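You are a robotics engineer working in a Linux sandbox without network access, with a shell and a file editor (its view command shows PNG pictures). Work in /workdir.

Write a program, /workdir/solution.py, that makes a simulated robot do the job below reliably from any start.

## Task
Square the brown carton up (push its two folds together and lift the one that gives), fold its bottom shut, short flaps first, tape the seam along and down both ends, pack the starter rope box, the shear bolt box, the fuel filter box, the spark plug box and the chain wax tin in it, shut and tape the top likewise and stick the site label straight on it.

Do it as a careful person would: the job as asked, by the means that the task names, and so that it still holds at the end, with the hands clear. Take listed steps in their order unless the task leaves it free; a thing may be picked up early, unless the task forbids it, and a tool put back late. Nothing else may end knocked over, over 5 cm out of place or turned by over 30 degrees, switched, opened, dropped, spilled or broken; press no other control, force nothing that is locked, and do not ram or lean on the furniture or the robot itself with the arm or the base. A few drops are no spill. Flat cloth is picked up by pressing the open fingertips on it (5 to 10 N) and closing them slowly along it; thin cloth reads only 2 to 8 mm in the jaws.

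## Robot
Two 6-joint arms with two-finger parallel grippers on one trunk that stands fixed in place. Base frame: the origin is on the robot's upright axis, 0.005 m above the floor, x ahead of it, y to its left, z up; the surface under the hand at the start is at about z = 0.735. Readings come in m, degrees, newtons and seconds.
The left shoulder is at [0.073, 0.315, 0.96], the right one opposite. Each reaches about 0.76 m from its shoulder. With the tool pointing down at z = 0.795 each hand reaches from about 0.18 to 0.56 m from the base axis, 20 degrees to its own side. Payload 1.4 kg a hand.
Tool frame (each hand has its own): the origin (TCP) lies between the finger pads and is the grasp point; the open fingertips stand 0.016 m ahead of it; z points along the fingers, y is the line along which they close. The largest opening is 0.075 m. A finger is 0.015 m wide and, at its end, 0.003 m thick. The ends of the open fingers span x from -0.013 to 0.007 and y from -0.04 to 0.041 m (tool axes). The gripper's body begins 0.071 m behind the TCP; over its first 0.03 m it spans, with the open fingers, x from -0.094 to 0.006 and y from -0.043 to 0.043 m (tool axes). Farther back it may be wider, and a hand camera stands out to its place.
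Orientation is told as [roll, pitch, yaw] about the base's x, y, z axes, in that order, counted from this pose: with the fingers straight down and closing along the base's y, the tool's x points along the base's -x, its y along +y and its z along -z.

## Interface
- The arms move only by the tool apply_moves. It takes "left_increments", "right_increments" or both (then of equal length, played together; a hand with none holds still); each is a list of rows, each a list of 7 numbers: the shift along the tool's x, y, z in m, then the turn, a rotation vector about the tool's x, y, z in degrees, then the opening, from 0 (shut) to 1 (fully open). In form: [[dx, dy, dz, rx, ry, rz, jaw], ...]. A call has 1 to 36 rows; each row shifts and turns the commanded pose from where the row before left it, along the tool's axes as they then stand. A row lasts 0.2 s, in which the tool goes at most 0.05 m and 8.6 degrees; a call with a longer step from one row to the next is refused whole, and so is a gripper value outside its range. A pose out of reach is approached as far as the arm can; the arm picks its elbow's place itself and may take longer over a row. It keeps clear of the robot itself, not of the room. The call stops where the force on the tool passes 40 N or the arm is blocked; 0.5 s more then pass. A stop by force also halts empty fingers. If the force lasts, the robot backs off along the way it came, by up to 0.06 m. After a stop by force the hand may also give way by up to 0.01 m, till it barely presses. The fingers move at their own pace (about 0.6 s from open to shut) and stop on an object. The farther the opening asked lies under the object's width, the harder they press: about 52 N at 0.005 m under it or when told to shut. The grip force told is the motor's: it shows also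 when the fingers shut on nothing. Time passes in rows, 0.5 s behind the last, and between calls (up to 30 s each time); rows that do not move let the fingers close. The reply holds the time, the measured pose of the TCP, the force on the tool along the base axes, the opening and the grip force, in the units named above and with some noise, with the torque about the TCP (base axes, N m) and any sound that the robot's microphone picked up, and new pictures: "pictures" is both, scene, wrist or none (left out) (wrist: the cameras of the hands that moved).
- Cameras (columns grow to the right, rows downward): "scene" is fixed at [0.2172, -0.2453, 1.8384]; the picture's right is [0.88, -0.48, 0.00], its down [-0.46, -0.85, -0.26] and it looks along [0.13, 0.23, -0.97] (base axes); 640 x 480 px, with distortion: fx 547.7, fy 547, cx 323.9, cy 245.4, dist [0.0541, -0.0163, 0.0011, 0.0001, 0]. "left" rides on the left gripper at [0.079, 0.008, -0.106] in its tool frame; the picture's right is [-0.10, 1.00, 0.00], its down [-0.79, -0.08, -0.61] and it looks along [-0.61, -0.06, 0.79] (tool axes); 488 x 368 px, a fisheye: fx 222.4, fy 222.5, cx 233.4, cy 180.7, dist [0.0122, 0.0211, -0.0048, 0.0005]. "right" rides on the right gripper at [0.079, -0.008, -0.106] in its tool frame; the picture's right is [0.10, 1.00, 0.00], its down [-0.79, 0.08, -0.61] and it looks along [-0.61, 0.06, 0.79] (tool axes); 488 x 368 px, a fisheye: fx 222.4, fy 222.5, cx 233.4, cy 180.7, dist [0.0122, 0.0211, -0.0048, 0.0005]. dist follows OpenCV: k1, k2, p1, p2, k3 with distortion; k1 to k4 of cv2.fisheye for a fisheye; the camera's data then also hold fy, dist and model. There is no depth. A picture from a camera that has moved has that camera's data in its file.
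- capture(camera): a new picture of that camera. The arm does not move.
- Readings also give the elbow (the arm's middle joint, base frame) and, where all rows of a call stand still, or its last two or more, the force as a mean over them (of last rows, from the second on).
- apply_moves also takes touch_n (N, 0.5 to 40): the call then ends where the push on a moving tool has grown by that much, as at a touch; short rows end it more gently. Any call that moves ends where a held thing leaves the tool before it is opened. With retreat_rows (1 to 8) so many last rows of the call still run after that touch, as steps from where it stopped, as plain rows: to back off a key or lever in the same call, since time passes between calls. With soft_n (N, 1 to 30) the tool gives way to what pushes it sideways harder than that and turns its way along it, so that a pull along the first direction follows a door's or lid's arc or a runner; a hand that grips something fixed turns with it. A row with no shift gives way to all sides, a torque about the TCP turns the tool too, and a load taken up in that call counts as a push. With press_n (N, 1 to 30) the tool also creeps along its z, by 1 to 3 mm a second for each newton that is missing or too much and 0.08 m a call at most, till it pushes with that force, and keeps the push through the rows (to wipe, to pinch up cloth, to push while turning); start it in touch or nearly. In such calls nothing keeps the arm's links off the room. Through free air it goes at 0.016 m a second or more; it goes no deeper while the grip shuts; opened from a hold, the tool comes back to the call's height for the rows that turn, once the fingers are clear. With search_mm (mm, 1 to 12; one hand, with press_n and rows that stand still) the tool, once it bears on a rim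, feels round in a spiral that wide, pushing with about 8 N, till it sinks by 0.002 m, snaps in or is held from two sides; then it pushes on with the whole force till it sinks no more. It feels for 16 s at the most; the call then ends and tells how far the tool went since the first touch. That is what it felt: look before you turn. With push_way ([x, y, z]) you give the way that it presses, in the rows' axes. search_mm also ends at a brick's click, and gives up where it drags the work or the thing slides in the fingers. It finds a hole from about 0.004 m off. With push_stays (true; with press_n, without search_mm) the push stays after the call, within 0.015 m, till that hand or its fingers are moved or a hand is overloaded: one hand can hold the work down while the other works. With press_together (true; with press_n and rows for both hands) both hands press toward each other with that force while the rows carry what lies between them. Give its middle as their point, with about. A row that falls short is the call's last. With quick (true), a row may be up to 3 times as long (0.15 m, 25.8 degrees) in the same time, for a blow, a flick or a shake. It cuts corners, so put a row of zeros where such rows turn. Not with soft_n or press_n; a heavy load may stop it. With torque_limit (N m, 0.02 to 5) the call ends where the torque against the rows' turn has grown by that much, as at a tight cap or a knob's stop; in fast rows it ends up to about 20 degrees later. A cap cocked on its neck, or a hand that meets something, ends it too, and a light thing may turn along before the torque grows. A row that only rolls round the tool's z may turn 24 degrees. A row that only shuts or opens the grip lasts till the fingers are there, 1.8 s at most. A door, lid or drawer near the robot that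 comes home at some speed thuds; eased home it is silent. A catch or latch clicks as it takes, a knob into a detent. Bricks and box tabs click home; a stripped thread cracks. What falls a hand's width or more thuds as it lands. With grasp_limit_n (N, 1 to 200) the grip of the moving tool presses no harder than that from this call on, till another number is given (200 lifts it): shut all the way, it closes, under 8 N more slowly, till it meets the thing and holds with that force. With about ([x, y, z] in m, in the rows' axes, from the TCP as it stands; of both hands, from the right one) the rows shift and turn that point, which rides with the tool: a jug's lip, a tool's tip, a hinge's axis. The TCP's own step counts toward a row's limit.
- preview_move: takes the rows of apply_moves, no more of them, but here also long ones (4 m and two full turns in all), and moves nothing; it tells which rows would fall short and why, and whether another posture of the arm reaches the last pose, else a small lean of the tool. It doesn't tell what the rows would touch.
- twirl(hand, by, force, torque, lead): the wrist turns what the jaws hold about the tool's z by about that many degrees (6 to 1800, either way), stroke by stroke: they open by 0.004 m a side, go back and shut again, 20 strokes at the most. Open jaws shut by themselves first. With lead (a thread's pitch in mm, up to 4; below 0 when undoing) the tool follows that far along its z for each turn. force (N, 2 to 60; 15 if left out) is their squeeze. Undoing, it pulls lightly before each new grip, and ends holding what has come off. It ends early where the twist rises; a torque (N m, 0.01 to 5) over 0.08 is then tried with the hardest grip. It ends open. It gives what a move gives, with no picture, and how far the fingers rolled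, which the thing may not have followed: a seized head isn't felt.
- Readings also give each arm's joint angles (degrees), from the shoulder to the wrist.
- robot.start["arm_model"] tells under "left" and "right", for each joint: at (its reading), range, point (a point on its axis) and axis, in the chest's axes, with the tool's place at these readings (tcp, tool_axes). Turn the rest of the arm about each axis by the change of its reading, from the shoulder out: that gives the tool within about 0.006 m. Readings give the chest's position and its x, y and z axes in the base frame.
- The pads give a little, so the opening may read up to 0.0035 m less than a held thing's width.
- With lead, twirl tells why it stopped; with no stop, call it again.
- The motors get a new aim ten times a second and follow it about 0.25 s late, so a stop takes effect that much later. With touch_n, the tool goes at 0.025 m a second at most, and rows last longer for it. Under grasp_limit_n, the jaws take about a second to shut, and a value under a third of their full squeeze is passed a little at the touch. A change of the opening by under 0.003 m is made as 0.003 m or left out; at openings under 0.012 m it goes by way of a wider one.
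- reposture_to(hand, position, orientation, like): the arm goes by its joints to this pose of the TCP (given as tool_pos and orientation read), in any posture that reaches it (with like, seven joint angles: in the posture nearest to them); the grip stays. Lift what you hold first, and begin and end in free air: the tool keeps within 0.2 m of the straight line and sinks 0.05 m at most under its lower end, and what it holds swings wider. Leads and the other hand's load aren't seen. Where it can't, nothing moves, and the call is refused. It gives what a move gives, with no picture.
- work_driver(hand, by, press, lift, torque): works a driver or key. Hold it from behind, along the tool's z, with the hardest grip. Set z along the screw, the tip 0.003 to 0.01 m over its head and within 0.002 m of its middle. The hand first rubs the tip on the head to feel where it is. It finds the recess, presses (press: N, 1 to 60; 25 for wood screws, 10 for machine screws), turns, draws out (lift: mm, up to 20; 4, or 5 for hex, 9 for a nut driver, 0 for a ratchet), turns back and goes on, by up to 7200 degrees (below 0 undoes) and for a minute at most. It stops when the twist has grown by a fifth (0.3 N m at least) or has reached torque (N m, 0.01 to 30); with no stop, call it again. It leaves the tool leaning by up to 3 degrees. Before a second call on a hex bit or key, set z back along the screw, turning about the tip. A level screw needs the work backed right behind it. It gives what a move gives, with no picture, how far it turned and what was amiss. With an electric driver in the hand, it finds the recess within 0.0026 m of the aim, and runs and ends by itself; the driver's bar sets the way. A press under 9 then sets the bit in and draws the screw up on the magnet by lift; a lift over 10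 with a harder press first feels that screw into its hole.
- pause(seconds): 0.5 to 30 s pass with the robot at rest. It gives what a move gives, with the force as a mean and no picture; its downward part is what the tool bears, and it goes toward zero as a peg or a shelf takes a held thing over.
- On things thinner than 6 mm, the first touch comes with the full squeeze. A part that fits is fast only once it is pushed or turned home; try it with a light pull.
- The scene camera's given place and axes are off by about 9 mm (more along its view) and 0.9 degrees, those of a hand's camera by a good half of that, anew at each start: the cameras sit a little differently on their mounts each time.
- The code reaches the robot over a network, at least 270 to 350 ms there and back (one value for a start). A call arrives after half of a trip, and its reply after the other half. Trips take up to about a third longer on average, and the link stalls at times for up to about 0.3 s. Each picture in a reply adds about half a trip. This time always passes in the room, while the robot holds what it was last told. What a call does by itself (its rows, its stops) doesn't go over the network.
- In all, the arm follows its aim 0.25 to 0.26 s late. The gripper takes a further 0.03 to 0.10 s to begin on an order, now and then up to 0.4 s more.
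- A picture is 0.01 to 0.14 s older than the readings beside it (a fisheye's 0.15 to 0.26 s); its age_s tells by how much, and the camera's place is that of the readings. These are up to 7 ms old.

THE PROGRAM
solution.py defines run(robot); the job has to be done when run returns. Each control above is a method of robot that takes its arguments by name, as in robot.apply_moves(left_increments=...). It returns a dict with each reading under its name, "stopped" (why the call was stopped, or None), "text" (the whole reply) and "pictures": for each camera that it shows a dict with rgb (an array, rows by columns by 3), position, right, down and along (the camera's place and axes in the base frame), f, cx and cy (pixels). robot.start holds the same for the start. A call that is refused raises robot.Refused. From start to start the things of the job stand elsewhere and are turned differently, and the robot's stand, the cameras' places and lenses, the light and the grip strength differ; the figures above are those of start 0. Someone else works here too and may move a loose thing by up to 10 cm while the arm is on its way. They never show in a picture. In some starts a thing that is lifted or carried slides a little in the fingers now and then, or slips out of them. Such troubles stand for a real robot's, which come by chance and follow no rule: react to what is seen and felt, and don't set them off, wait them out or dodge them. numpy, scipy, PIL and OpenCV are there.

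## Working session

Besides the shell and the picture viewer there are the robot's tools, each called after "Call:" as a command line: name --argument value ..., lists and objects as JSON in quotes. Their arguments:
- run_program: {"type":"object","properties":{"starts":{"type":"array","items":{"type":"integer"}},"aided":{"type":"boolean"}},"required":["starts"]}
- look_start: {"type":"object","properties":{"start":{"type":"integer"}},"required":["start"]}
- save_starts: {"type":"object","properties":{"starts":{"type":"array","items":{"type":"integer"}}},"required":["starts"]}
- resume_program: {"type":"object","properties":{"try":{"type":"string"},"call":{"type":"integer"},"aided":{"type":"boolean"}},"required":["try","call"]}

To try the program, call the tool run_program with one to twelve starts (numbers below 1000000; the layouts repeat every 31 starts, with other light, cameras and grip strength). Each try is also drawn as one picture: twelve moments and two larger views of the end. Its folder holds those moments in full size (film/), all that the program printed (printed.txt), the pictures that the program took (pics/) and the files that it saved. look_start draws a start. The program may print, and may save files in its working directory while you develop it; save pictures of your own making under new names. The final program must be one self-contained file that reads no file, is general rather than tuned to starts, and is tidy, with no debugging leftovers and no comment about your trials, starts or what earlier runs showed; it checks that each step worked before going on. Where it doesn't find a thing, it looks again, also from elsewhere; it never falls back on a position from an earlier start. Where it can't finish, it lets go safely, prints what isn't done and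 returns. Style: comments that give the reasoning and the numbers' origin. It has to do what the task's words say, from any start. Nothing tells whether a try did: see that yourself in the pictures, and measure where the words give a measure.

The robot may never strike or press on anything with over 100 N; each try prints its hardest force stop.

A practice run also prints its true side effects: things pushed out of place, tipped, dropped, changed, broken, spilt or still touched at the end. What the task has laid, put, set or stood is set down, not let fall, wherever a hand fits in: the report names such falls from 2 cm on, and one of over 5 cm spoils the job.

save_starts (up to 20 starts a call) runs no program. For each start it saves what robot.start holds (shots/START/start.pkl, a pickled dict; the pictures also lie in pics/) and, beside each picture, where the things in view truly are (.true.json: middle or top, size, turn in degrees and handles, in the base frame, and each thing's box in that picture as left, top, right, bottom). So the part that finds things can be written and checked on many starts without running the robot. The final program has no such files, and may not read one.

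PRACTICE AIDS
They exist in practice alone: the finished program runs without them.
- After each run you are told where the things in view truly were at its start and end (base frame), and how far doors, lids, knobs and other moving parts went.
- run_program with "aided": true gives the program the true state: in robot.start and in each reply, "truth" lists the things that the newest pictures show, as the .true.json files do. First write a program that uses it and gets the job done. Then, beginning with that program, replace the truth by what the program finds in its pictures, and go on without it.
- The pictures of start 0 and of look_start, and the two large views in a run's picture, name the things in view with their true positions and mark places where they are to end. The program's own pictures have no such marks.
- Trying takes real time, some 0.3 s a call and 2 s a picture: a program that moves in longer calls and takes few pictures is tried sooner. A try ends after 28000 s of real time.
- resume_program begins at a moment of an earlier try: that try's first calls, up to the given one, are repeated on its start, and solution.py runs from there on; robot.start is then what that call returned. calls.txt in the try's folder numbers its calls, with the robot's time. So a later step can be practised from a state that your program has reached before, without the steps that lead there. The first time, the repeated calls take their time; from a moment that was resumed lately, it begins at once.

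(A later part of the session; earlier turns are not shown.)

Call:
run_program --starts '[263,267,268,270,271,273,274,277,279,282,283,285]'

```text
start 263: the program ran to its end; ended at 1194 s after 347 calls; force stops 0; side effects: none; picture: runs/187_start263/film.png
truly, at the start (base frame, m): brown carton middle [0.444, 0.006, 0.747], turned -90.0 degrees; starter rope box middle [0.311, 0.406, 0.757], turned -1.0 degrees; brown carton inside top [0.399, 0.006, 0.823], turned -90.0 degrees; shear bolt box middle [0.491, 0.366, 0.76], turned -61.0 degrees; fuel filter box middle [0.382, 0.215, 0.764], turned -123.0 degrees; spark plug box middle [0.28, 0.161, 0.758], turned -91.0 degrees; chain wax tin middle [0.332, -0.509, 0.762], turned 132.0 degrees; site label middle [0.55, 0.22, 0.82], turned -90.0 degrees; brown carton back bottom flap middle [0.355, -0.144, 0.756], turned to 0.0 degrees (shut 90.0, open 0.0); brown carton back wall middle [0.443, -0.144, 0.756], turned to 178.0 degrees (shut 90.0, open 0.0); brown carton front bottom flap middle [0.355, 0.006, 0.747], turned to 0.0 degrees (shut 90.0, open 0.0); brown carton left bottom flap middle [0.359, 0.041, 0.753], turned to 0.0 degrees (shut 90.0, open 0.0); brown carton left wall middle [0.444, 0.041, 0.753], turned to 2.0 degrees (shut 90.0, open 0.0); brown carton back top flap middle [0.532, -0.145, 0.756], turned to 0.0 degrees (shut 90.0, open 0.0); brown carton front top flap middle [0.533, 0.005, 0.747], turned to 0.0 degrees (shut 90.0, open 0.0); brown carton left top flap middle [0.529, 0.04, 0.753], turned to 0.0 degrees (shut 90.0, open 0.0)
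truly, at the end (base frame, m): brown carton middle [0.425, 0.028, 0.797], turned 15.0 degrees; site label middle [0.443, -0.014, 0.85], turned -75.0 degrees; red tape gun middle [0.461, -0.359, 0.774], turned 7.0 degrees
truly, parts that move: brown carton back bottom flap turns from 90 (shut) to 0 (open) degrees: 0 at the start, -6.7 to 90.7 on the way, 90 at the end; brown carton back wall turns from 90 (shut) to 0 (open) degrees: 178 at the start, 45 to 178 on the way, 89.6 at the end; brown carton front bottom flap turns from 90 (shut) to 0 (open) degrees: 0 at the start, -1.5 to 90.8 on the way, 90 at the end; brown carton left bottom flap turns from 90 (shut) to 0 (open) degrees: 0 at the start, 0 to 160.7 on the way, 89.7 at the end; brown carton left wall turns from 90 (shut) to 0 (open) degrees: 2 at the start, 2 to 135 on the way, 90.4 at the end; brown carton back top flap turns from 90 (shut) to 0 (open) degrees: 0 at the start, -0.8 to 90.5 on the way, 90.4 at the end; brown carton front top flap turns from 90 (shut) to 0 (open) degrees: 0 at the start, -0.8 to 90.6 on the way, 90.5 at the end; brown carton left top flap turns from 90 (shut) to 0 (open) degrees: 0 at the start, -0.2 to 156.9 on the way, 93.2 at the end

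start 267: the program ran to its end; ended at 1175 s after 343 calls; force stops 0; side effects: none; picture: runs/187_start267/film.png
truly, at the start (base frame, m): brown carton middle [0.451, -0.023, 0.732], turned -77.0 degrees; starter rope box middle [0.335, 0.308, 0.742], turned -179.0 degrees; brown carton inside top [0.407, -0.034, 0.809], turned -77.0 degrees; shear bolt box middle [0.319, 0.231, 0.745], turned -178.0 degrees; fuel filter box middle [0.379, 0.147, 0.749], turned 32.0 degrees; spark plug box middle [0.408, 0.471, 0.743], turned -130.0 degrees; chain wax tin middle [0.397, -0.584, 0.748], turned -109.0 degrees; site label middle [0.523, 0.267, 0.806], turned -91.0 degrees; brown carton front bottom flap middle [0.364, -0.044, 0.732], turned to 0.0 degrees (shut 90.0, open 0.0); brown carton left bottom flap middle [0.36, -0.009, 0.739], turned to 0.0 degrees (shut 90.0, open 0.0); brown carton back bottom flap middle [0.399, -0.19, 0.741], turned to 0.0 degrees (shut 90.0, open 0.0); brown carton right bottom flap middle [0.411, -0.223, 0.735], turned to -0.0 degrees (shut 90.0, open 0.0); brown carton left wall middle [0.443, 0.011, 0.739], turned to 2.0 degrees (shut 90.0, open 0.0); brown carton back wall middle [0.485, -0.169, 0.741], turned to 178.0 degrees (shut 90.0, open 0.0); label feeder middle [0.549, 0.266, 0.768], turned -91.0 degrees; brown carton right wall middle [0.493, -0.204, 0.735], turned to 2.0 degrees (shut 90.0, open 0.0)
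truly, at the end (base frame, m): brown carton middle [0.429, -0.017, 0.783], turned 10.0 degrees; site label middle [0.427, -0.063, 0.835], turned -80.0 degrees; red tape gun middle [0.448, -0.375, 0.759], turned -6.0 degrees
truly, parts that move: brown carton front bottom flap turns from 90 (shut) to 0 (open) degrees: 0 at the start, -1.5 to 90.8 on the way, 90 at the end; brown carton left bottom flap turns from 90 (shut) to 0 (open) degrees: 0 at the start, 0 to 164.3 on the way, 89.7 at the end; brown carton back bottom flap turns from 90 (shut) to 0 (open) degrees: 0 at the start, -6.9 to 90.7 on the way, 90 at the end; brown carton right bottom flap turns from 90 (shut) to 0 (open) degrees: -0 at the start, -0 to 157.1 on the way, 89.7 at the end; brown carton left wall turns from 90 (shut) to 0 (open) degrees: 2 at the start, 2 to 135 on the way, 90.9 at the end; brown carton back wall turns from 90 (shut) to 0 (open) degrees: 178 at the start, 45 to 178 on the way, 89.1 at the end; brown carton right wall turns from 90 (shut) to 0 (open) degrees: 2 at the start, 2 to 135 on the way, 90.9 at the end; brown carton right top flap turns from 90 (shut) to 0 (open) degrees: -0 at the start, -6.6 to 160.7 on the way, 95.6 at the end

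start 268: the program ran to its end; ended at 1190 s after 347 calls; force stops 0; side effects: none; picture: runs/187_start268/film.png
truly, at the start (base frame, m): brown carton middle [0.407, -0.016, 0.746], turned -91.0 degrees; starter rope box middle [0.445, 0.27, 0.756], turned 92.0 degrees; brown carton inside top [0.363, -0.015, 0.822], turned -91.0 degrees; shear bolt box middle [0.314, 0.344, 0.759], turned -160.0 degrees; fuel filter box middle [0.381, 0.162, 0.763], turned -12.0 degrees; spark plug box middle [0.392, 0.389, 0.757], turned 100.0 degrees; chain wax tin middle [0.289, -0.526, 0.761], turned -5.0 degrees; site label middle [0.517, 0.196, 0.819], turned -91.0 degrees; brown carton back bottom flap middle [0.315, -0.164, 0.755], turned to 0.0 degrees (shut 90.0, open 0.0); brown carton back wall middle [0.404, -0.166, 0.755], turned to 178.0 degrees (shut 90.0, open 0.0); brown carton front bottom flap middle [0.319, -0.014, 0.746], turned to 0.0 degrees (shut 90.0, open 0.0); brown carton left bottom flap middle [0.323, 0.021, 0.752], turned to 0.0 degrees (shut 90.0, open 0.0); brown carton left wall middle [0.408, 0.019, 0.752], turned to 2.0 degrees (shut 90.0, open 0.0); label feeder middle [0.543, 0.196, 0.781], turned -91.0 degrees; brown carton back top flap middle [0.493, -0.168, 0.755], turned to 0.0 degrees (shut 90.0, open 0.0); brown carton front top flap middle [0.496, -0.018, 0.746], turned to 0.0 degrees (shut 90.0, open 0.0)
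truly, at the end (base frame, m): brown carton middle [0.419, 0.024, 0.796], turned 14.0 degrees; site label middle [0.428, -0.024, 0.848], turned -76.0 degrees; red tape gun middle [0.431, -0.385, 0.773], turned 5.0 degrees
truly, parts that move: brown carton back bottom flap turns from 90 (shut) to 0 (open) degrees: 0 at the start, -8.1 to 90.7 on the way, 90 at the end; brown carton back wall turns from 90 (shut) to 0 (open) degrees: 178 at the start, 45 to 178 on the way, 90.4 at the end; brown carton front bottom flap turns from 90 (shut) to 0 (open) degrees: 0 at the start, -1.5 to 90.7 on the way, 90 at the end; brown carton left bottom flap turns from 90 (shut) to 0 (open) degrees: 0 at the start, 0 to 160.5 on the way, 89.7 at the end; brown carton left wall turns from 90 (shut) to 0 (open) degrees: 2 at the start, 2 to 135 on the way, 89.6 at the end; brown carton back top flap turns from 90 (shut) to 0 (open) degrees: 0 at the start, -1.5 to 90.7 on the way, 90.6 at the end; brown carton front top flap turns from 90 (shut) to 0 (open) degrees: 0 at the start, 0 to 90.7 on the way, 90.6 at the end; brown carton left top flap turns from 90 (shut) to 0 (open) degrees: 0 at the start, 0 to 160.6 on the way, 95.6 at the end

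start 270: the program ran to its end; ended at 1146 s after 361 calls; force stops 0; side effects: sp label is still touched; picture: runs/187_start270/film.png
truly, at the start (base frame, m): brown carton middle [0.404, 0.123, 0.749], turned -80.0 degrees; starter rope box middle [0.397, 0.52, 0.759], turned 33.0 degrees; brown carton inside top [0.36, 0.115, 0.825], turned -80.0 degrees; shear bolt box middle [0.255, 0.499, 0.762], turned 77.0 degrees; fuel filter box middle [0.373, 0.346, 0.766], turned -56.0 degrees; spark plug box middle [0.239, 0.3, 0.76], turned 38.0 degrees; chain wax tin middle [0.385, -0.442, 0.764], turned 67.0 degrees; site label middle [0.47, 0.353, 0.822], turned -80.0 degrees; label feeder middle [0.495, 0.358, 0.784], turned -80.0 degrees; brown carton left bottom flap middle [0.314, 0.143, 0.755], turned to 0.0 degrees (shut 90.0, open 0.0); brown carton left wall middle [0.398, 0.157, 0.755], turned to 2.0 degrees (shut 90.0, open 0.0); brown carton left top flap middle [0.481, 0.172, 0.755], turned to 0.0 degrees (shut 90.0, open 0.0); red tape gun middle [0.492, -0.236, 0.776], turned 16.0 degrees; brown carton front bottom flap middle [0.317, 0.107, 0.749], turned to 0.0 degrees (shut 90.0, open 0.0); brown carton front top flap middle [0.491, 0.139, 0.749], turned to 0.0 degrees (shut 90.0, open 0.0); brown carton right bottom flap middle [0.353, -0.074, 0.751], turned to -0.0 degrees (shut 90.0, open 0.0)
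truly, at the end (base frame, m): brown carton middle [0.446, 0.052, 0.799], turned 15.0 degrees; site label middle [0.399, 0.595, 0.994], turned 34.0 degrees; label feeder middle [0.495, 0.357, 0.784], turned -80.0 degrees
truly, parts that move: brown carton left bottom flap turns from 90 (shut) to 0 (open) degrees: 0 at the start, 0 to 161.7 on the way, 89.7 at the end; brown carton left wall turns from 90 (shut) to 0 (open) degrees: 2 at the start, 2 to 135 on the way, 90.1 at the end; brown carton left top flap turns from 90 (shut) to 0 (open) degrees: 0 at the start, 0 to 158.8 on the way, 94.5 at the end; brown carton front bottom flap turns from 90 (shut) to 0 (open) degrees: 0 at the start, -1.5 to 90.8 on the way, 90 at the end; brown carton front top flap turns from 90 (shut) to 0 (open) degrees: 0 at the start, -0.1 to 90.6 on the way, 90.6 at the end; brown carton right bottom flap turns from 90 (shut) to 0 (open) degrees: -0 at the start, -0 to 160 on the way, 91.9 at the end; brown carton back bottom flap turns from 90 (shut) to 0 (open) degrees: 0 at the start, -6.9 to 90.8 on the way, 90 at the end; brown carton right wall turns from 90 (shut) to 0 (open) degrees: 2 at the start, 2 to 135 on the way, 90.1 at the end
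Once more, since a move ended early (stopped in row 11 (right hand): the held thing left the tool; the commanded pose is now the measured one).
Once more, since the shear bolt box is not where the hands expect it.
Once more, since the left hand cannot reach that far.
Once more, since there is no room to lay the label.
Once more, since there is no room to lay the label.
Once more, since there is no room to lay the label.
Once more, since there is no room to lay the label.
Giving up, since there is no room to lay the label. Not done: lay the label on; press it down; take the hands away

start 271: the program ran to its end; ended at 1188 s after 350 calls; force stops 0; side effects: none; picture: runs/187_start271/film.png
truly, at the start (base frame, m): starter rope box middle [0.429, 0.503, 0.762], turned -89.0 degrees; brown carton inside top [0.441, 0.127, 0.828], turned -73.0 degrees; shear bolt box middle [0.327, 0.407, 0.765], turned -21.0 degrees; fuel filter box middle [0.315, 0.534, 0.769], turned 159.0 degrees; spark plug box middle [0.45, 0.334, 0.763], turned 94.0 degrees; chain wax tin middle [0.453, -0.39, 0.767], turned 28.0 degrees; site label middle [0.569, 0.393, 0.825], turned -75.0 degrees; brown carton back bottom flap middle [0.441, -0.029, 0.761], turned to 0.0 degrees (shut 90.0, open 0.0); brown carton front bottom flap middle [0.398, 0.114, 0.752], turned to 0.0 degrees (shut 90.0, open 0.0); brown carton right bottom flap middle [0.455, -0.062, 0.754], turned to -0.0 degrees (shut 90.0, open 0.0); brown carton left bottom flap middle [0.392, 0.149, 0.758], turned to 0.0 degrees (shut 90.0, open 0.0); brown carton back wall middle [0.526, -0.004, 0.761], turned to 178.0 degrees (shut 90.0, open 0.0); brown carton right wall middle [0.536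, -0.038, 0.754], turned to 2.0 degrees (shut 90.0, open 0.0); brown carton left wall middle [0.473, 0.173, 0.758], turned to 2.0 degrees (shut 90.0, open 0.0); brown carton back top flap middle [0.611, 0.021, 0.761], turned to 0.0 degrees (shut 90.0, open 0.0); red tape gun middle [0.554, -0.216, 0.779], turned 21.0 degrees
truly, at the end (base frame, m): brown carton middle [0.402, 0.073, 0.802], turned 26.0 degrees; site label middle [0.43, 0.036, 0.855], turned -63.0 degrees; label feeder middle [0.594, 0.4, 0.787], turned -75.0 degrees
truly, parts that move: brown carton back bottom flap turns from 90 (shut) to 0 (open) degrees: 0 at the start, -11.6 to 90.7 on the way, 90 at the end; brown carton front bottom flap turns from 90 (shut) to 0 (open) degrees: 0 at the start, -1.5 to 90.7 on the way, 90 at the end; brown carton right bottom flap turns from 90 (shut) to 0 (open) degrees: -0 at the start, -0.5 to 159 on the way, 91.5 at the end; brown carton left bottom flap turns from 90 (shut) to 0 (open) degrees: 0 at the start, 0 to 161.5 on the way, 89.7 at the end; brown carton back wall turns from 90 (shut) to 0 (open) degrees: 178 at the start, 45 to 178 on the way, 89.5 at the end; brown carton right wall turns from 90 (shut) to 0 (open) degrees: 2 at the start, 2 to 135 on the way, 90.5 at the end; brown carton left wall turns from 90 (shut) to 0 (open) degrees: 2 at the start, 2 to 135 on the way, 90.5 at the end; brown carton back top flap turns from 90 (shut) to 0 (open) degrees: 0 at the start, -0.2 to 90.8 on the way, 90.6 at the end

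start 273: the program ran to its end; ended at 1159 s after 344 calls; force stops 0; side effects: none; picture: runs/187_start273/film.png
truly, at the start (base frame, m): starter rope box middle [0.446, 0.268, 0.752], turned 147.0 degrees; brown carton inside top [0.466, 0.02, 0.819], turned -93.0 degrees; shear bolt box middle [0.385, 0.442, 0.755], turned -2.0 degrees; fuel filter box middle [0.579, 0.41, 0.759], turned 22.0 degrees; spark plug box middle [0.352, 0.252, 0.753], turned 113.0 degrees; chain wax tin middle [0.388, -0.487, 0.758], turned -16.0 degrees; site label middle [0.603, 0.276, 0.815], turned -94.0 degrees; brown carton back bottom flap middle [0.415, -0.128, 0.751], turned to 0.0 degrees (shut 90.0, open 0.0); brown carton right bottom flap middle [0.417, -0.163, 0.745], turned to -0.0 degrees (shut 90.0, open 0.0); brown carton front bottom flap middle [0.422, 0.022, 0.742], turned to 0.0 degrees (shut 90.0, open 0.0); brown carton left bottom flap middle [0.428, 0.057, 0.748], turned to 0.0 degrees (shut 90.0, open 0.0); brown carton back wall middle [0.503, -0.132, 0.751], turned to 178.0 degrees (shut 90.0, open 0.0); brown carton right wall middle [0.502, -0.167, 0.745], turned to 2.0 degrees (shut 90.0, open 0.0); brown carton left wall middle [0.512, 0.053, 0.748], turned to 2.0 degrees (shut 90.0, open 0.0); label feeder middle [0.629, 0.274, 0.778], turned -94.0 degrees; brown carton back top flap middle [0.592, -0.136, 0.751], turned to 0.0 degrees (shut 90.0, open 0.0)
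truly, at the end (base frame, m): brown carton middle [0.411, 0.051, 0.793], turned 21.0 degrees; site label middle [0.426, 0.008, 0.845], turned -67.0 degrees; red tape gun middle [0.503, -0.342, 0.769], turned 8.0 degrees
truly, parts that move: brown carton back bottom flap turns from 90 (shut) to 0 (open) degrees: 0 at the start, -8.1 to 90.6 on the way, 90 at the end; brown carton right bottom flap turns from 90 (shut) to 0 (open) degrees: -0 at the start, -0 to 160.2 on the way, 92.1 at the end; brown carton front bottom flap turns from 90 (shut) to 0 (open) degrees: 0 at the start, -1.5 to 90.8 on the way, 90 at the end; brown carton left bottom flap turns from 90 (shut) to 0 (open) degrees: 0 at the start, 0 to 161.6 on the way, 89.7 at the end; brown carton back wall turns from 90 (shut) to 0 (open) degrees: 178 at the start, 45 to 178 on the way, 88.9 at the end; brown carton right wall turns from 90 (shut) to 0 (open) degrees: 2 at the start, 2 to 135 on the way, 91.1 at the end; brown carton left wall turns from 90 (shut) to 0 (open) degrees: 2 at the start, 2 to 135 on the way, 91.1 at the end; brown carton back top flap turns from 90 (shut) to 0 (open) degrees: 0 at the start, -1 to 90.6 on the way, 90.5 at the end
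Once more, since the starter rope box is not where the hands expect it.

start 274: the program ran to its end; ended at 1212 s after 355 calls; force stops 1, the hardest at 40 N; side effects: none; picture: runs/187_start274/film.png
truly, at the start (base frame, m): starter rope box middle [0.337, 0.183, 0.745], turned -147.0 degrees; brown carton inside top [0.456, -0.007, 0.811], turned -70.0 degrees; shear bolt box middle [0.427, 0.395, 0.748], turned 136.0 degrees; fuel filter box middle [0.285, 0.36, 0.752], turned -176.0 degrees; spark plug box middle [0.312, 0.065, 0.746], turned 103.0 degrees; chain wax tin middle [0.608, -0.568, 0.75], turned -179.0 degrees; site label middle [0.465, 0.257, 0.808], turned -105.0 degrees; brown carton left bottom flap middle [0.406, 0.012, 0.741], turned to 0.0 degrees (shut 90.0, open 0.0); brown carton front bottom flap middle [0.414, -0.022, 0.735], turned to 0.0 degrees (shut 90.0, open 0.0); brown carton back bottom flap middle [0.466, -0.163, 0.744], turned to 0.0 degrees (shut 90.0, open 0.0); brown carton left wall middle [0.485, 0.041, 0.741], turned to 2.0 degrees (shut 90.0, open 0.0); brown carton right bottom flap middle [0.482, -0.194, 0.737], turned to -0.0 degrees (shut 90.0, open 0.0); label feeder middle [0.49, 0.25, 0.77], turned -105.0 degrees; brown carton back wall middle [0.55, -0.132, 0.744], turned to 178.0 degrees (shut 90.0, open 0.0); brown carton right wall middle [0.562, -0.165, 0.737], turned to 2.0 degrees (shut 90.0, open 0.0); brown carton left top flap middle [0.565, 0.071, 0.741], turned to 0.0 degrees (shut 90.0, open 0.0)
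truly, at the end (base frame, m): brown carton middle [0.457, -0.046, 0.785], turned 5.0 degrees; site label middle [0.454, -0.091, 0.838], turned -85.0 degrees; red tape gun middle [0.559, -0.377, 0.762], turned 2.0 degrees
truly, parts that move: brown carton left bottom flap turns from 90 (shut) to 0 (open) degrees: 0 at the start, 0 to 163.3 on the way, 89.7 at the end; brown carton front bottom flap turns from 90 (shut) to 0 (open) degrees: 0 at the start, -1.5 to 90.5 on the way, 90 at the end; brown carton back bottom flap turns from 90 (shut) to 0 (open) degrees: 0 at the start, -5.4 to 90.6 on the way, 90 at the end; brown carton left wall turns from 90 (shut) to 0 (open) degrees: 2 at the start, 2 to 135 on the way, 91.8 at the end; brown carton right bottom flap turns from 90 (shut) to 0 (open) degrees: -0 at the start, -0.1 to 158.9 on the way, 91.3 at the end; brown carton back wall turns from 90 (shut) to 0 (open) degrees: 178 at the start, 45 to 178 on the way, 88.2 at the end; brown carton right wall turns from 90 (shut) to 0 (open) degrees: 2 at the start, 2 to 135 on the way, 91.8 at the end; brown carton left top flap turns from 90 (shut) to 0 (open) degrees: 0 at the start, -0.6 to 159.5 on the way, 94.8 at the end

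start 277: the program ran to its end; ended at 1295 s after 357 calls; force stops 0; side effects: none; picture: runs/187_start277/film.png
truly, at the start (base frame, m): brown carton middle [0.372, -0.087, 0.742], turned -88.0 degrees; starter rope box middle [0.488, 0.338, 0.753], turned -155.0 degrees; brown carton inside top [0.327, -0.088, 0.819], turned -88.0 degrees; shear bolt box middle [0.358, 0.243, 0.756], turned -155.0 degrees; fuel filter box middle [0.391, 0.119, 0.76], turned -26.0 degrees; spark plug box middle [0.298, 0.126, 0.754], turned -99.0 degrees; chain wax tin middle [0.219, -0.616, 0.758], turned -48.0 degrees; site label middle [0.538, 0.153, 0.816], turned -97.0 degrees; brown carton left bottom flap middle [0.286, -0.054, 0.749], turned to 0.0 degrees (shut 90.0, open 0.0); brown carton front bottom flap middle [0.283, -0.089, 0.742], turned to 0.0 degrees (shut 90.0, open 0.0); brown carton left wall middle [0.371, -0.052, 0.749], turned to 2.0 degrees (shut 90.0, open 0.0); brown carton back bottom flap middle [0.288, -0.239, 0.751], turned to 0.0 degrees (shut 90.0, open 0.0); brown carton back wall middle [0.376, -0.236, 0.751], turned to 178.0 degrees (shut 90.0, open 0.0); brown carton left top flap middle [0.456, -0.049, 0.749], turned to 0.0 degrees (shut 90.0, open 0.0); brown carton front top flap middle [0.461, -0.084, 0.742], turned to 0.0 degrees (shut 90.0, open 0.0); brown carton back top flap middle [0.465, -0.234, 0.751], turned to 0.0 degrees (shut 90.0, open 0.0)
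truly, at the end (base frame, m): brown carton middle [0.414, 0.024, 0.793], turned 20.0 degrees; site label middle [0.439, -0.017, 0.845], turned -69.0 degrees; red tape gun middle [0.406, -0.502, 0.77], turned -4.0 degrees
truly, parts that move: brown carton left bottom flap turns from 90 (shut) to 0 (open) degrees: 0 at the start, 0 to 164 on the way, 89.7 at the end; brown carton front bottom flap turns from 90 (shut) to 0 (open) degrees: 0 at the start, -1.5 to 90.7 on the way, 90 at the end; brown carton left wall turns from 90 (shut) to 0 (open) degrees: 2 at the start, 2 to 135 on the way, 90.7 at the end; brown carton back bottom flap turns from 90 (shut) to 0 (open) degrees: 0 at the start, -8.8 to 90.8 on the way, 90 at the end; brown carton back wall turns from 90 (shut) to 0 (open) degrees: 178 at the start, 45 to 178 on the way, 89.3 at the end; brown carton left top flap turns from 90 (shut) to 0 (open) degrees: 0 at the start, 0 to 163.8 on the way, 98.2 at the end; brown carton front top flap turns from 90 (shut) to 0 (open) degrees: 0 at the start, 0 to 90.7 on the way, 90.7 at the end; brown carton back top flap turns from 90 (shut) to 0 (open) degrees: 0 at the start, -0.9 to 90.9 on the way, 90.7 at the end
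Once more, since a move ended early (stopped in row 1 (right hand): the held thing left the tool; the commanded pose is now the measured one).
Once more, since the carton is not where the hands expect it.
Once more, since the spark plug box is not where the hands expect it.

start 279: the program ran to its end; ended at 1204 s after 350 calls; force stops 0; side effects: none; picture: runs/187_start279/film.png
truly, at the start (base frame, m): starter rope box middle [0.285, 0.084, 0.75], turned 69.0 degrees; brown carton inside top [0.428, 0.096, 0.816], turned -97.0 degrees; shear bolt box middle [0.244, 0.434, 0.753], turned -151.0 degrees; fuel filter box middle [0.38, 0.435, 0.757], turned -156.0 degrees; spark plug box middle [0.293, 0.236, 0.751], turned -94.0 degrees; chain wax tin middle [0.37, -0.466, 0.755], turned -73.0 degrees; site label middle [0.487, 0.297, 0.813], turned -84.0 degrees; brown carton back bottom flap middle [0.366, -0.048, 0.749], turned to 0.0 degrees (shut 90.0, open 0.0); brown carton right bottom flap middle [0.366, -0.083, 0.742], turned to -0.0 degrees (shut 90.0, open 0.0); brown carton front bottom flap middle [0.384, 0.101, 0.74], turned to 0.0 degrees (shut 90.0, open 0.0); brown carton back wall middle [0.455, -0.058, 0.749], turned to 178.0 degrees (shut 90.0, open 0.0); brown carton left bottom flap middle [0.392, 0.135, 0.746], turned to 0.0 degrees (shut 90.0, open 0.0); brown carton right wall middle [0.45, -0.094, 0.742], turned to 2.0 degrees (shut 90.0, open 0.0); label feeder middle [0.513, 0.3, 0.775], turned -84.0 degrees; brown carton left wall middle [0.476, 0.125, 0.746], turned to 2.0 degrees (shut 90.0, open 0.0); brown carton back top flap middle [0.543, -0.069, 0.749], turned to 0.0 degrees (shut 90.0,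 open 0.0)
truly, at the end (base frame, m): brown carton middle [0.412, 0.053, 0.79], turned 22.0 degrees; site label middle [0.423, 0.007, 0.843], turned -67.0 degrees; red tape gun middle [0.452, -0.295, 0.767], turned 12.0 degrees; label feeder middle [0.513, 0.3, 0.775], turned -84.0 degrees
truly, parts that move: brown carton back bottom flap turns from 90 (shut) to 0 (open) degrees: 0 at the start, -8.3 to 90.6 on the way, 90 at the end; brown carton right bottom flap turns from 90 (shut) to 0 (open) degrees: -0 at the start, -0 to 159.1 on the way, 89.7 at the end; brown carton front bottom flap turns from 90 (shut) to 0 (open) degrees: 0 at the start, -1.5 to 90.6 on the way, 90 at the end; brown carton back wall turns from 90 (shut) to 0 (open) degrees: 178 at the start, 45 to 178 on the way, 89 at the end; brown carton left bottom flap turns from 90 (shut) to 0 (open) degrees: 0 at the start, 0 to 160.8 on the way, 89.7 at the end; brown carton right wall turns from 90 (shut) to 0 (open) degrees: 2 at the start, 2 to 135 on the way, 91 at the end; brown carton left wall turns from 90 (shut) to 0 (open) degrees: 2 at the start, 2 to 135 on the way, 91 at the end; brown carton back top flap turns from 90 (shut) to 0 (open) degrees: 0 at the start, -1.3 to 90.6 on the way, 90.5 at the end

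start 282: the program ran to its end; ended at 1215 s after 355 calls; force stops 0; side effects: none; picture: runs/187_start282/film.png
truly, at the start (base frame, m): brown carton middle [0.422, -0.038, 0.74], turned -60.0 degrees; starter rope box middle [0.396, 0.312, 0.75], turned 151.0 degrees; brown carton inside top [0.383, -0.061, 0.816], turned -60.0 degrees; shear bolt box middle [0.568, 0.333, 0.753], turned -64.0 degrees; fuel filter box middle [0.428, 0.145, 0.757], turned -136.0 degrees; spark plug box middle [0.316, 0.21, 0.751], turned 13.0 degrees; chain wax tin middle [0.5, -0.514, 0.755], turned 34.0 degrees; site label middle [0.542, 0.187, 0.813], turned -74.0 degrees; brown carton back bottom flap middle [0.42, -0.212, 0.749], turned to 0.0 degrees (shut 90.0, open 0.0); brown carton front bottom flap middle [0.345, -0.083, 0.74], turned to 0.0 degrees (shut 90.0, open 0.0); brown carton left bottom flap middle [0.331, -0.05, 0.746], turned to 0.0 degrees (shut 90.0, open 0.0); brown carton right bottom flap middle [0.441, -0.241, 0.742], turned to -0.0 degrees (shut 90.0, open 0.0); brown carton back wall middle [0.497, -0.168, 0.749], turned to 178.0 degrees (shut 90.0, open 0.0); brown carton left wall middle [0.404, -0.008, 0.746], turned to 2.0 degrees (shut 90.0, open 0.0); brown carton back top flap middle [0.574, -0.123, 0.749], turned to 0.0 degrees (shut 90.0, open 0.0); brown carton front top flap middle [0.499, 0.006, 0.74], turned to 0.0 degrees (shut 90.0, open 0.0)
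truly, at the end (base frame, m): brown carton middle [0.405, 0.05, 0.79], turned 21.0 degrees; site label middle [0.428, 0.012, 0.843], turned -67.0 degrees; red tape gun middle [0.523, -0.344, 0.767], turned 18.0 degrees
truly, parts that move: brown carton back bottom flap turns from 90 (shut) to 0 (open) degrees: 0 at the start, -7.5 to 90.6 on the way, 90 at the end; brown carton front bottom flap turns from 90 (shut) to 0 (open) degrees: 0 at the start, -1.5 to 90.8 on the way, 90 at the end; brown carton left bottom flap turns from 90 (shut) to 0 (open) degrees: 0 at the start, 0 to 160.2 on the way, 89.7 at the end; brown carton right bottom flap turns from 90 (shut) to 0 (open) degrees: -0 at the start, -1 to 160.6 on the way, 89.7 at the end; brown carton back wall turns from 90 (shut) to 0 (open) degrees: 178 at the start, 45 to 178 on the way, 89.4 at the end; brown carton left wall turns from 90 (shut) to 0 (open) degrees: 2 at the start, 2 to 135 on the way, 90.6 at the end; brown carton back top flap turns from 90 (shut) to 0 (open) degrees: 0 at the start, -0.8 to 90.7 on the way, 90.5 at the end; brown carton front top flap turns from 90 (shut) to 0 (open) degrees: 0 at the start, -0.7 to 90.7 on the way, 90.7 at the end
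Once more, since the starter rope box is not where the hands expect it.

start 283: the program ran to its end; ended at 1198 s after 339 calls; force stops 0; side effects: none; picture: runs/187_start283/film.png
truly, at the start (base frame, m): brown carton middle [0.389, -0.015, 0.732], turned -109.0 degrees; starter rope box middle [0.534, 0.338, 0.742], turned 88.0 degrees; brown carton inside top [0.347, -0.001, 0.809], turned -109.0 degrees; shear bolt box middle [0.333, 0.441, 0.745], turned 163.0 degrees; fuel filter box middle [0.401, 0.171, 0.749], turned 179.0 degrees; spark plug box middle [0.4, 0.297, 0.743], turned 26.0 degrees; chain wax tin middle [0.383, -0.511, 0.748], turned -23.0 degrees; site label middle [0.534, 0.197, 0.806], turned -83.0 degrees; brown carton back bottom flap middle [0.257, -0.129, 0.741], turned to 0.0 degrees (shut 90.0, open 0.0); brown carton back wall middle [0.341, -0.157, 0.741], turned to 178.0 degrees (shut 90.0, open 0.0); brown carton front bottom flap middle [0.305, 0.013, 0.732], turned to 0.0 degrees (shut 90.0, open 0.0); brown carton left bottom flap middle [0.319, 0.045, 0.739], turned to 0.0 degrees (shut 90.0, open 0.0); brown carton left wall middle [0.4, 0.018, 0.739], turned to 2.0 degrees (shut 90.0, open 0.0); brown carton right bottom flap middle [0.249, -0.164, 0.735], turned to -0.0 degrees (shut 90.0, open 0.0); brown carton back top flap middle [0.425, -0.186, 0.741], turned to 0.0 degrees (shut 90.0, open 0.0); brown carton front top flap middle [0.473, -0.044, 0.732], turned to 0.0 degrees (shut 90.0, open 0.0)
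truly, at the end (base frame, m): brown carton middle [0.413, 0.028, 0.783], turned 21.0 degrees; site label middle [0.436, -0.012, 0.835], turned -69.0 degrees; red tape gun middle [0.454, -0.323, 0.759], turned -1.0 degrees
truly, parts that move: brown carton back bottom flap turns from 90 (shut) to 0 (open) degrees: 0 at the start, -7.5 to 90.9 on the way, 90 at the end; brown carton back wall turns from 90 (shut) to 0 (open) degrees: 178 at the start, 45 to 178 on the way, 90.1 at the end; brown carton front bottom flap turns from 90 (shut) to 0 (open) degrees: 0 at the start, -1.5 to 91 on the way, 90 at the end; brown carton left bottom flap turns from 90 (shut) to 0 (open) degrees: 0 at the start, 0 to 162.4 on the way, 89.7 at the end; brown carton left wall turns from 90 (shut) to 0 (open) degrees: 2 at the start, 2 to 135 on the way, 89.9 at the end; brown carton right bottom flap turns from 90 (shut) to 0 (open) degrees: -0 at the start, -0 to 161.4 on the way, 89.7 at the end; brown carton back top flap turns from 90 (shut) to 0 (open) degrees: 0 at the start, -1.1 to 90.9 on the way, 90.8 at the end; brown carton front top flap turns from 90 (shut) to 0 (open) degrees: 0 at the start, 0 to 90.9 on the way, 90.8 at the end

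start 285: the program ran to its end; ended at 1221 s after 354 calls; force stops 0; side effects: none; picture: runs/187_start285/film.png
truly, at the start (base frame, m): brown carton middle [0.339, -0.128, 0.737], turned -89.0 degrees; starter rope box middle [0.447, 0.28, 0.747], turned 78.0 degrees; brown carton inside top [0.294, -0.128, 0.814], turned -89.0 degrees; shear bolt box middle [0.419, 0.166, 0.75], turned -9.0 degrees; fuel filter box middle [0.389, 0.079, 0.754], turned -55.0 degrees; spark plug box middle [0.301, 0.1, 0.748], turned -90.0 degrees; chain wax tin middle [0.166, -0.647, 0.753], turned -74.0 degrees; site label middle [0.542, -0.002, 0.81], turned -105.0 degrees; brown carton back wall middle [0.341, -0.277, 0.746], turned to 178.0 degrees (shut 90.0, open 0.0); brown carton back bottom flap middle [0.252, -0.278, 0.746], turned to 0.0 degrees (shut 90.0, open 0.0); brown carton right wall middle [0.341, -0.313, 0.739], turned to 2.0 degrees (shut 90.0, open 0.0); brown carton back top flap middle [0.429, -0.276, 0.746], turned to 0.0 degrees (shut 90.0, open 0.0); brown carton left wall middle [0.339, -0.092, 0.743], turned to 2.0 degrees (shut 90.0, open 0.0); brown carton front bottom flap middle [0.25, -0.129, 0.737], turned to 0.0 degrees (shut 90.0, open 0.0); brown carton right bottom flap middle [0.256, -0.314, 0.739], turned to -0.0 degrees (shut 90.0, open 0.0); brown carton left bottom flap middle [0.254, -0.093, 0.743], turned to 0.0 degrees (shut 90.0, open 0.0)
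truly, at the end (base frame, m): brown carton middle [0.462, -0.274, 0.787], turned -180.0 degrees; site label middle [0.463, -0.168, 0.84], turned -90.0 degrees; red tape gun middle [0.303, -0.524, 0.764], turned -6.0 degrees; brown carton front top flap middle [0.462, -0.236, 0.838], turned to 90.4 degrees (shut 90.0, open 0.0)
truly, parts that move: brown carton back wall turns from 90 (shut) to 0 (open) degrees: 178 at the start, 45 to 178 on the way, 88.8 at the end; brown carton back bottom flap turns from 90 (shut) to 0 (open) degrees: 0 at the start, -3.6 to 90.5 on the way, 90 at the end; brown carton right wall turns from 90 (shut) to 0 (open) degrees: 2 at the start, 2 to 135 on the way, 91.2 at the end; brown carton back top flap turns from 90 (shut) to 0 (open) degrees: 0 at the start, -0.6 to 90.7 on the way, 90.6 at the end; brown carton left wall turns from 90 (shut) to 0 (open) degrees: 2 at the start, 2 to 135 on the way, 91.2 at the end; brown carton front bottom flap turns from 90 (shut) to 0 (open) degrees: 0 at the start, -1.5 to 90.7 on the way, 90 at the end; brown carton right bottom flap turns from 90 (shut) to 0 (open) degrees: -0 at the start, -0 to 165.3 on the way, 89.7 at the end; brown carton left bottom flap turns from 90 (shut) to 0 (open) degrees: 0 at the start, 0 to 157.1 on the way, 90.4 at the end
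Once more, since there is no room to tip the carton.
```

```bash
cd /workdir && cmp solution.py /tmp/final_187.py && cat src/n_label.py && cat /tmp/lb.py && ls | head -50
```

```text
# ---------------------------------------------------------------- the label

# The label is pinched by its faces, at the end that stands out of the feeder. The fingers dip by a
# little more than their wedge, so that they can bring that end down on the carton; the rest of the
# label then hangs at HANG degrees. The hand may be turned in the label's plane and lie on either side.
PINCH, DIP, HANG = -0.043, 30, 43
LABEL_GRIPS = [(abs(yaw) / 6000, turn(Y, DIP) @ hand(0 * Z, yaw - roll, 0, roll))
               for yaw in (15, 0, -15, -30, -45, -60) for roll in (90, -90)]
# The leaflet shows it in the middle of a long flap; out of reach, another place on the top will do.
LABEL_PLACES = [(20 * (x * x + y * y), shift(x, 0.03 - y, CARD))
                for y in (0, 0.03) for x in (0, 0.01, 0.02, 0.04, -0.02, -0.04)]


def peeling_path(label, grip):
    """The fingers rise as they shut, since they bend the label's end up."""
    return [Aim(label.pose @ shift(PINCH + x, 0, z - 0.003) @ grip, gap) for x, z, gap in (
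        (-0.04, 0.03, 0.03), (-0.03, 0, 0.03), (0, 0, 0.03), *[(0.003, 0.007, 0)] * 2,
        (-0.03, 0.005, 0), (-0.04, 0.03, 0), (-0.04, 0.11, 0))]


def laying_path(place, grip):
    """The label's far end lands first and the rest is swung down about it; the fingers draw out."""
    def at(angle, gap=0.0, x=0.0, y=0.0, z=0.0):
        return Aim(place @ shift(LABEL_HALF[0] + x, y, z) @ turn(Y, angle) @ shift(PINCH - LABEL_HALF[0])
                   @ turn(Y, -angle) @ grip, gap)
    return [at(HANG, z=0.05), *(at(angle) for angle in (HANG, 30, 17, 5)),
            *[at(5, 0.012, z=0.004)] * 3, at(5, 0.012, -0.032, 0, 0.006), at(5, 0.012, -0.032, 0.1, 0.03)]


def dabbing_paths(place, spots):
    """Two fingertips press on each of some spots."""
    for yaw, pitch in itertools.product((80, 65, 95, 50), (30, 40, 50)):
        def at(x, y, z, force=0):
            return pressing(place, [x, y, z], yaw, pitch, force, 0.019)
        yield abs(yaw - 80) / 5000 + (pitch - 30) / 5000, [
            at(*spots[0], 0.05),
            *(at(*spot, *how) for spot in spots for how in ((0.012, 0), (0, 0), (0, 6), (0, 6), (0, 0), (0.012, 0))),
            at(*spots[-1], 0.05)]


def label_grips(bench, blocks):
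    return [(cost + AMPLE - min(spare, AMPLE), grip) for cost, grip in LABEL_GRIPS
            for spare in [room(bench.left, peeling_path(bench.label, grip), blocks, Load())] if spare > 0]


def label_needs(bench, height, places=LABEL_PLACES[:1]):
    grips = label_grips(bench, bench.obstacles(bench.label, bench.carton, *bench.loose))
    return [Need(bench.left, [(cost + extra, laying_path(shift(z=height) @ place, grip))
                              for cost, grip in grips for extra, place in places]),
            Need(bench.right, list(dabbing_paths(shift(z=height), [(0.08, 0.05)])))]


def lay_label(bench):
    """The right hand holds the label's middle down while the left one comes off its glue."""
    left, right = bench.arms
    carton, label = bench.carton, bench.label

    def best_hold(place, grip):
        blocks, lay = bench.obstacles(carton), laying_path(ahead(carton.top) @ place, grip)
        spare, beside = room(left, lay, blocks, Load()), swept_by(left, lay[4:5], Load())
        return rate(dabbing_paths(ahead(carton.top) @ place, [(0.038, 0), (0.002, 0)]), lambda path: min(
            spare, room(right, path, blocks), 3 * room(right, path[:9], beside)) if spare > 0 else spare)

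    if bench.label_place is not None:
        return
    if not left.load.blocks:
        bench.loose = []  # the gun is back in its place
        bring(bench, LENGTHWISE, label_needs(bench, carton.top[2, 3], LABEL_PLACES[:6]))
        plans = [(cost + extra, (place, grip)) for cost, grip in label_grips(bench, bench.obstacles(label))
                 for extra, place in LABEL_PLACES]
        _, grip = choose(plans, lambda plan: best_hold(*plan).room, "take the label")
        from_afar = bench.views_of(label.pose[:3, 3], [left], 0.28)
        bench.find(label, from_afar)
        bench.reach_for(label, lambda: {left: peeling_path(label, grip)})
        label.refit(from_afar + bench.look([left]))  # from here alone it is seen almost edge on
        path = peeling_path(label, grip)
        bench.move({left: path[:3]}, speed=0.05)
        for aim in path[3:]:
            with contextlib.suppress(Failed):  # once a finger is on its glue, there is no way back
                bench.move({left: [aim]}, speed=0.04, grasp_limit_n=20)
            LOG('  peel', STATE(bench, [left]))
        if coloured(bench.look([left]), "white", apply(label.pose, sheet(0, 0.05, -0.03, 0.03))) > 0.5:
            raise Failed("the label is still on the feeder")
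        hanging = [block(0, 0.1, -0.04, 0.04, -0.01, 0.01, inv(grip) @ turn(Y, HANG))]
        left.load = Load(seat=inv(grip), blocks=hanging, balls=balls_on(hanging))
        LOG('  label grip', [k for k, (_, each) in enumerate(LABEL_GRIPS) if each is grip])
    grip = inv(left.load.seat)
    place = choose(LABEL_PLACES, lambda place: best_hold(place, grip).room, "lay the label")
    LOG('  label place', place[:2, 3], best_hold(place, grip).room)
    hold = carried(inv(ahead(carton.top)), best_hold(place, grip).option)
    bench.find(carton, bench.views_of(carton.top[:3, 3], [right], 0.33, 15))
    lay = bench.reach_for(carton, lambda: {left: laying_path(ahead(carton.top) @ place, grip)})[left]
    hold = carried(ahead(carton.top), hold)
    bench.move({left: lay[:5]}, speed=0.05)
    left.load, bench.label_place = Load(), place
    try:
        bench.travel({right: hold[0]})
        bench.move({right: hold[:11]}, speed=0.05)
    finally:
        bench.move({left: lay[5:]}, speed=0.04)
    bench.move({right: hold[11:]}, speed=0.05)


def see_label(bench):
    """Find the label on the carton's top; returns how far it is askew."""
    carton = bench.carton
    views = bench.views_of(carton.top[:3, 3], bench.arms, 0.33)
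    bench.find(carton, views)
    found = fit(views, lambda v: {"white": apply(ahead(carton.top) @ bench.label_place @ placed(*v), LABEL_SHEET)},
                [0, 0, 0, 0], [0.02, 0.02, 0.005, 10], FROM_AFAR)
    LOG('  label', found[:3], G.truth.get('site label', {}).get('yaw'), TRUE()[-28:])
    if found.match < 0.4:
        raise Failed("the label is not to be seen on the carton")
    bench.label_place = bench.label_place @ placed(*found.values * [1, 1, 0, 1])
    return abs(yaw_of(bench.label_place))


def press_label(bench):
    see_label(bench)
    spots = list(itertools.product((-0.038, 0, 0.038), (0, -0.024, 0.024)))
    bench.move(bench.reach_for_carton(lambda arm: dabbing_paths(ahead(bench.carton.top) @ bench.label_place, spots),
                                      "press the label on", [bench.right]), speed=0.05)
    if (askew := see_label(bench)) > 5:
        print(f"The label is {askew:.0f} degrees askew.")
exec(open('/workdir/dev/env.py').read())
S={}
for f in sorted(glob.glob('/workdir/runs/1[4-8]*/state17.pkl')):
    r=f.split('/')[-2].replace('start','');S[int(r.split('_')[1])%31]=r
def LOG(*a):
    if 'label' in a[0]: O.append('%s %s'%(a[1],int(a[2]*1e3) if len(a)>2 else ''))
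    if 'spot' in a[0] and not a[-1]: O.append('MOVE')
for L in sorted(S)[int(sys.argv[1])::2]:
    b=dry(state(S[L],17));O=[];t0=time.time()
    try: lay_label(b)
    except Failed as e: O.append(str(e))
    print(L,*O,'%.0fs'%(time.time()-t0),flush=True)
dev
pics
runs
shots
solution.py
src
start0
v
```

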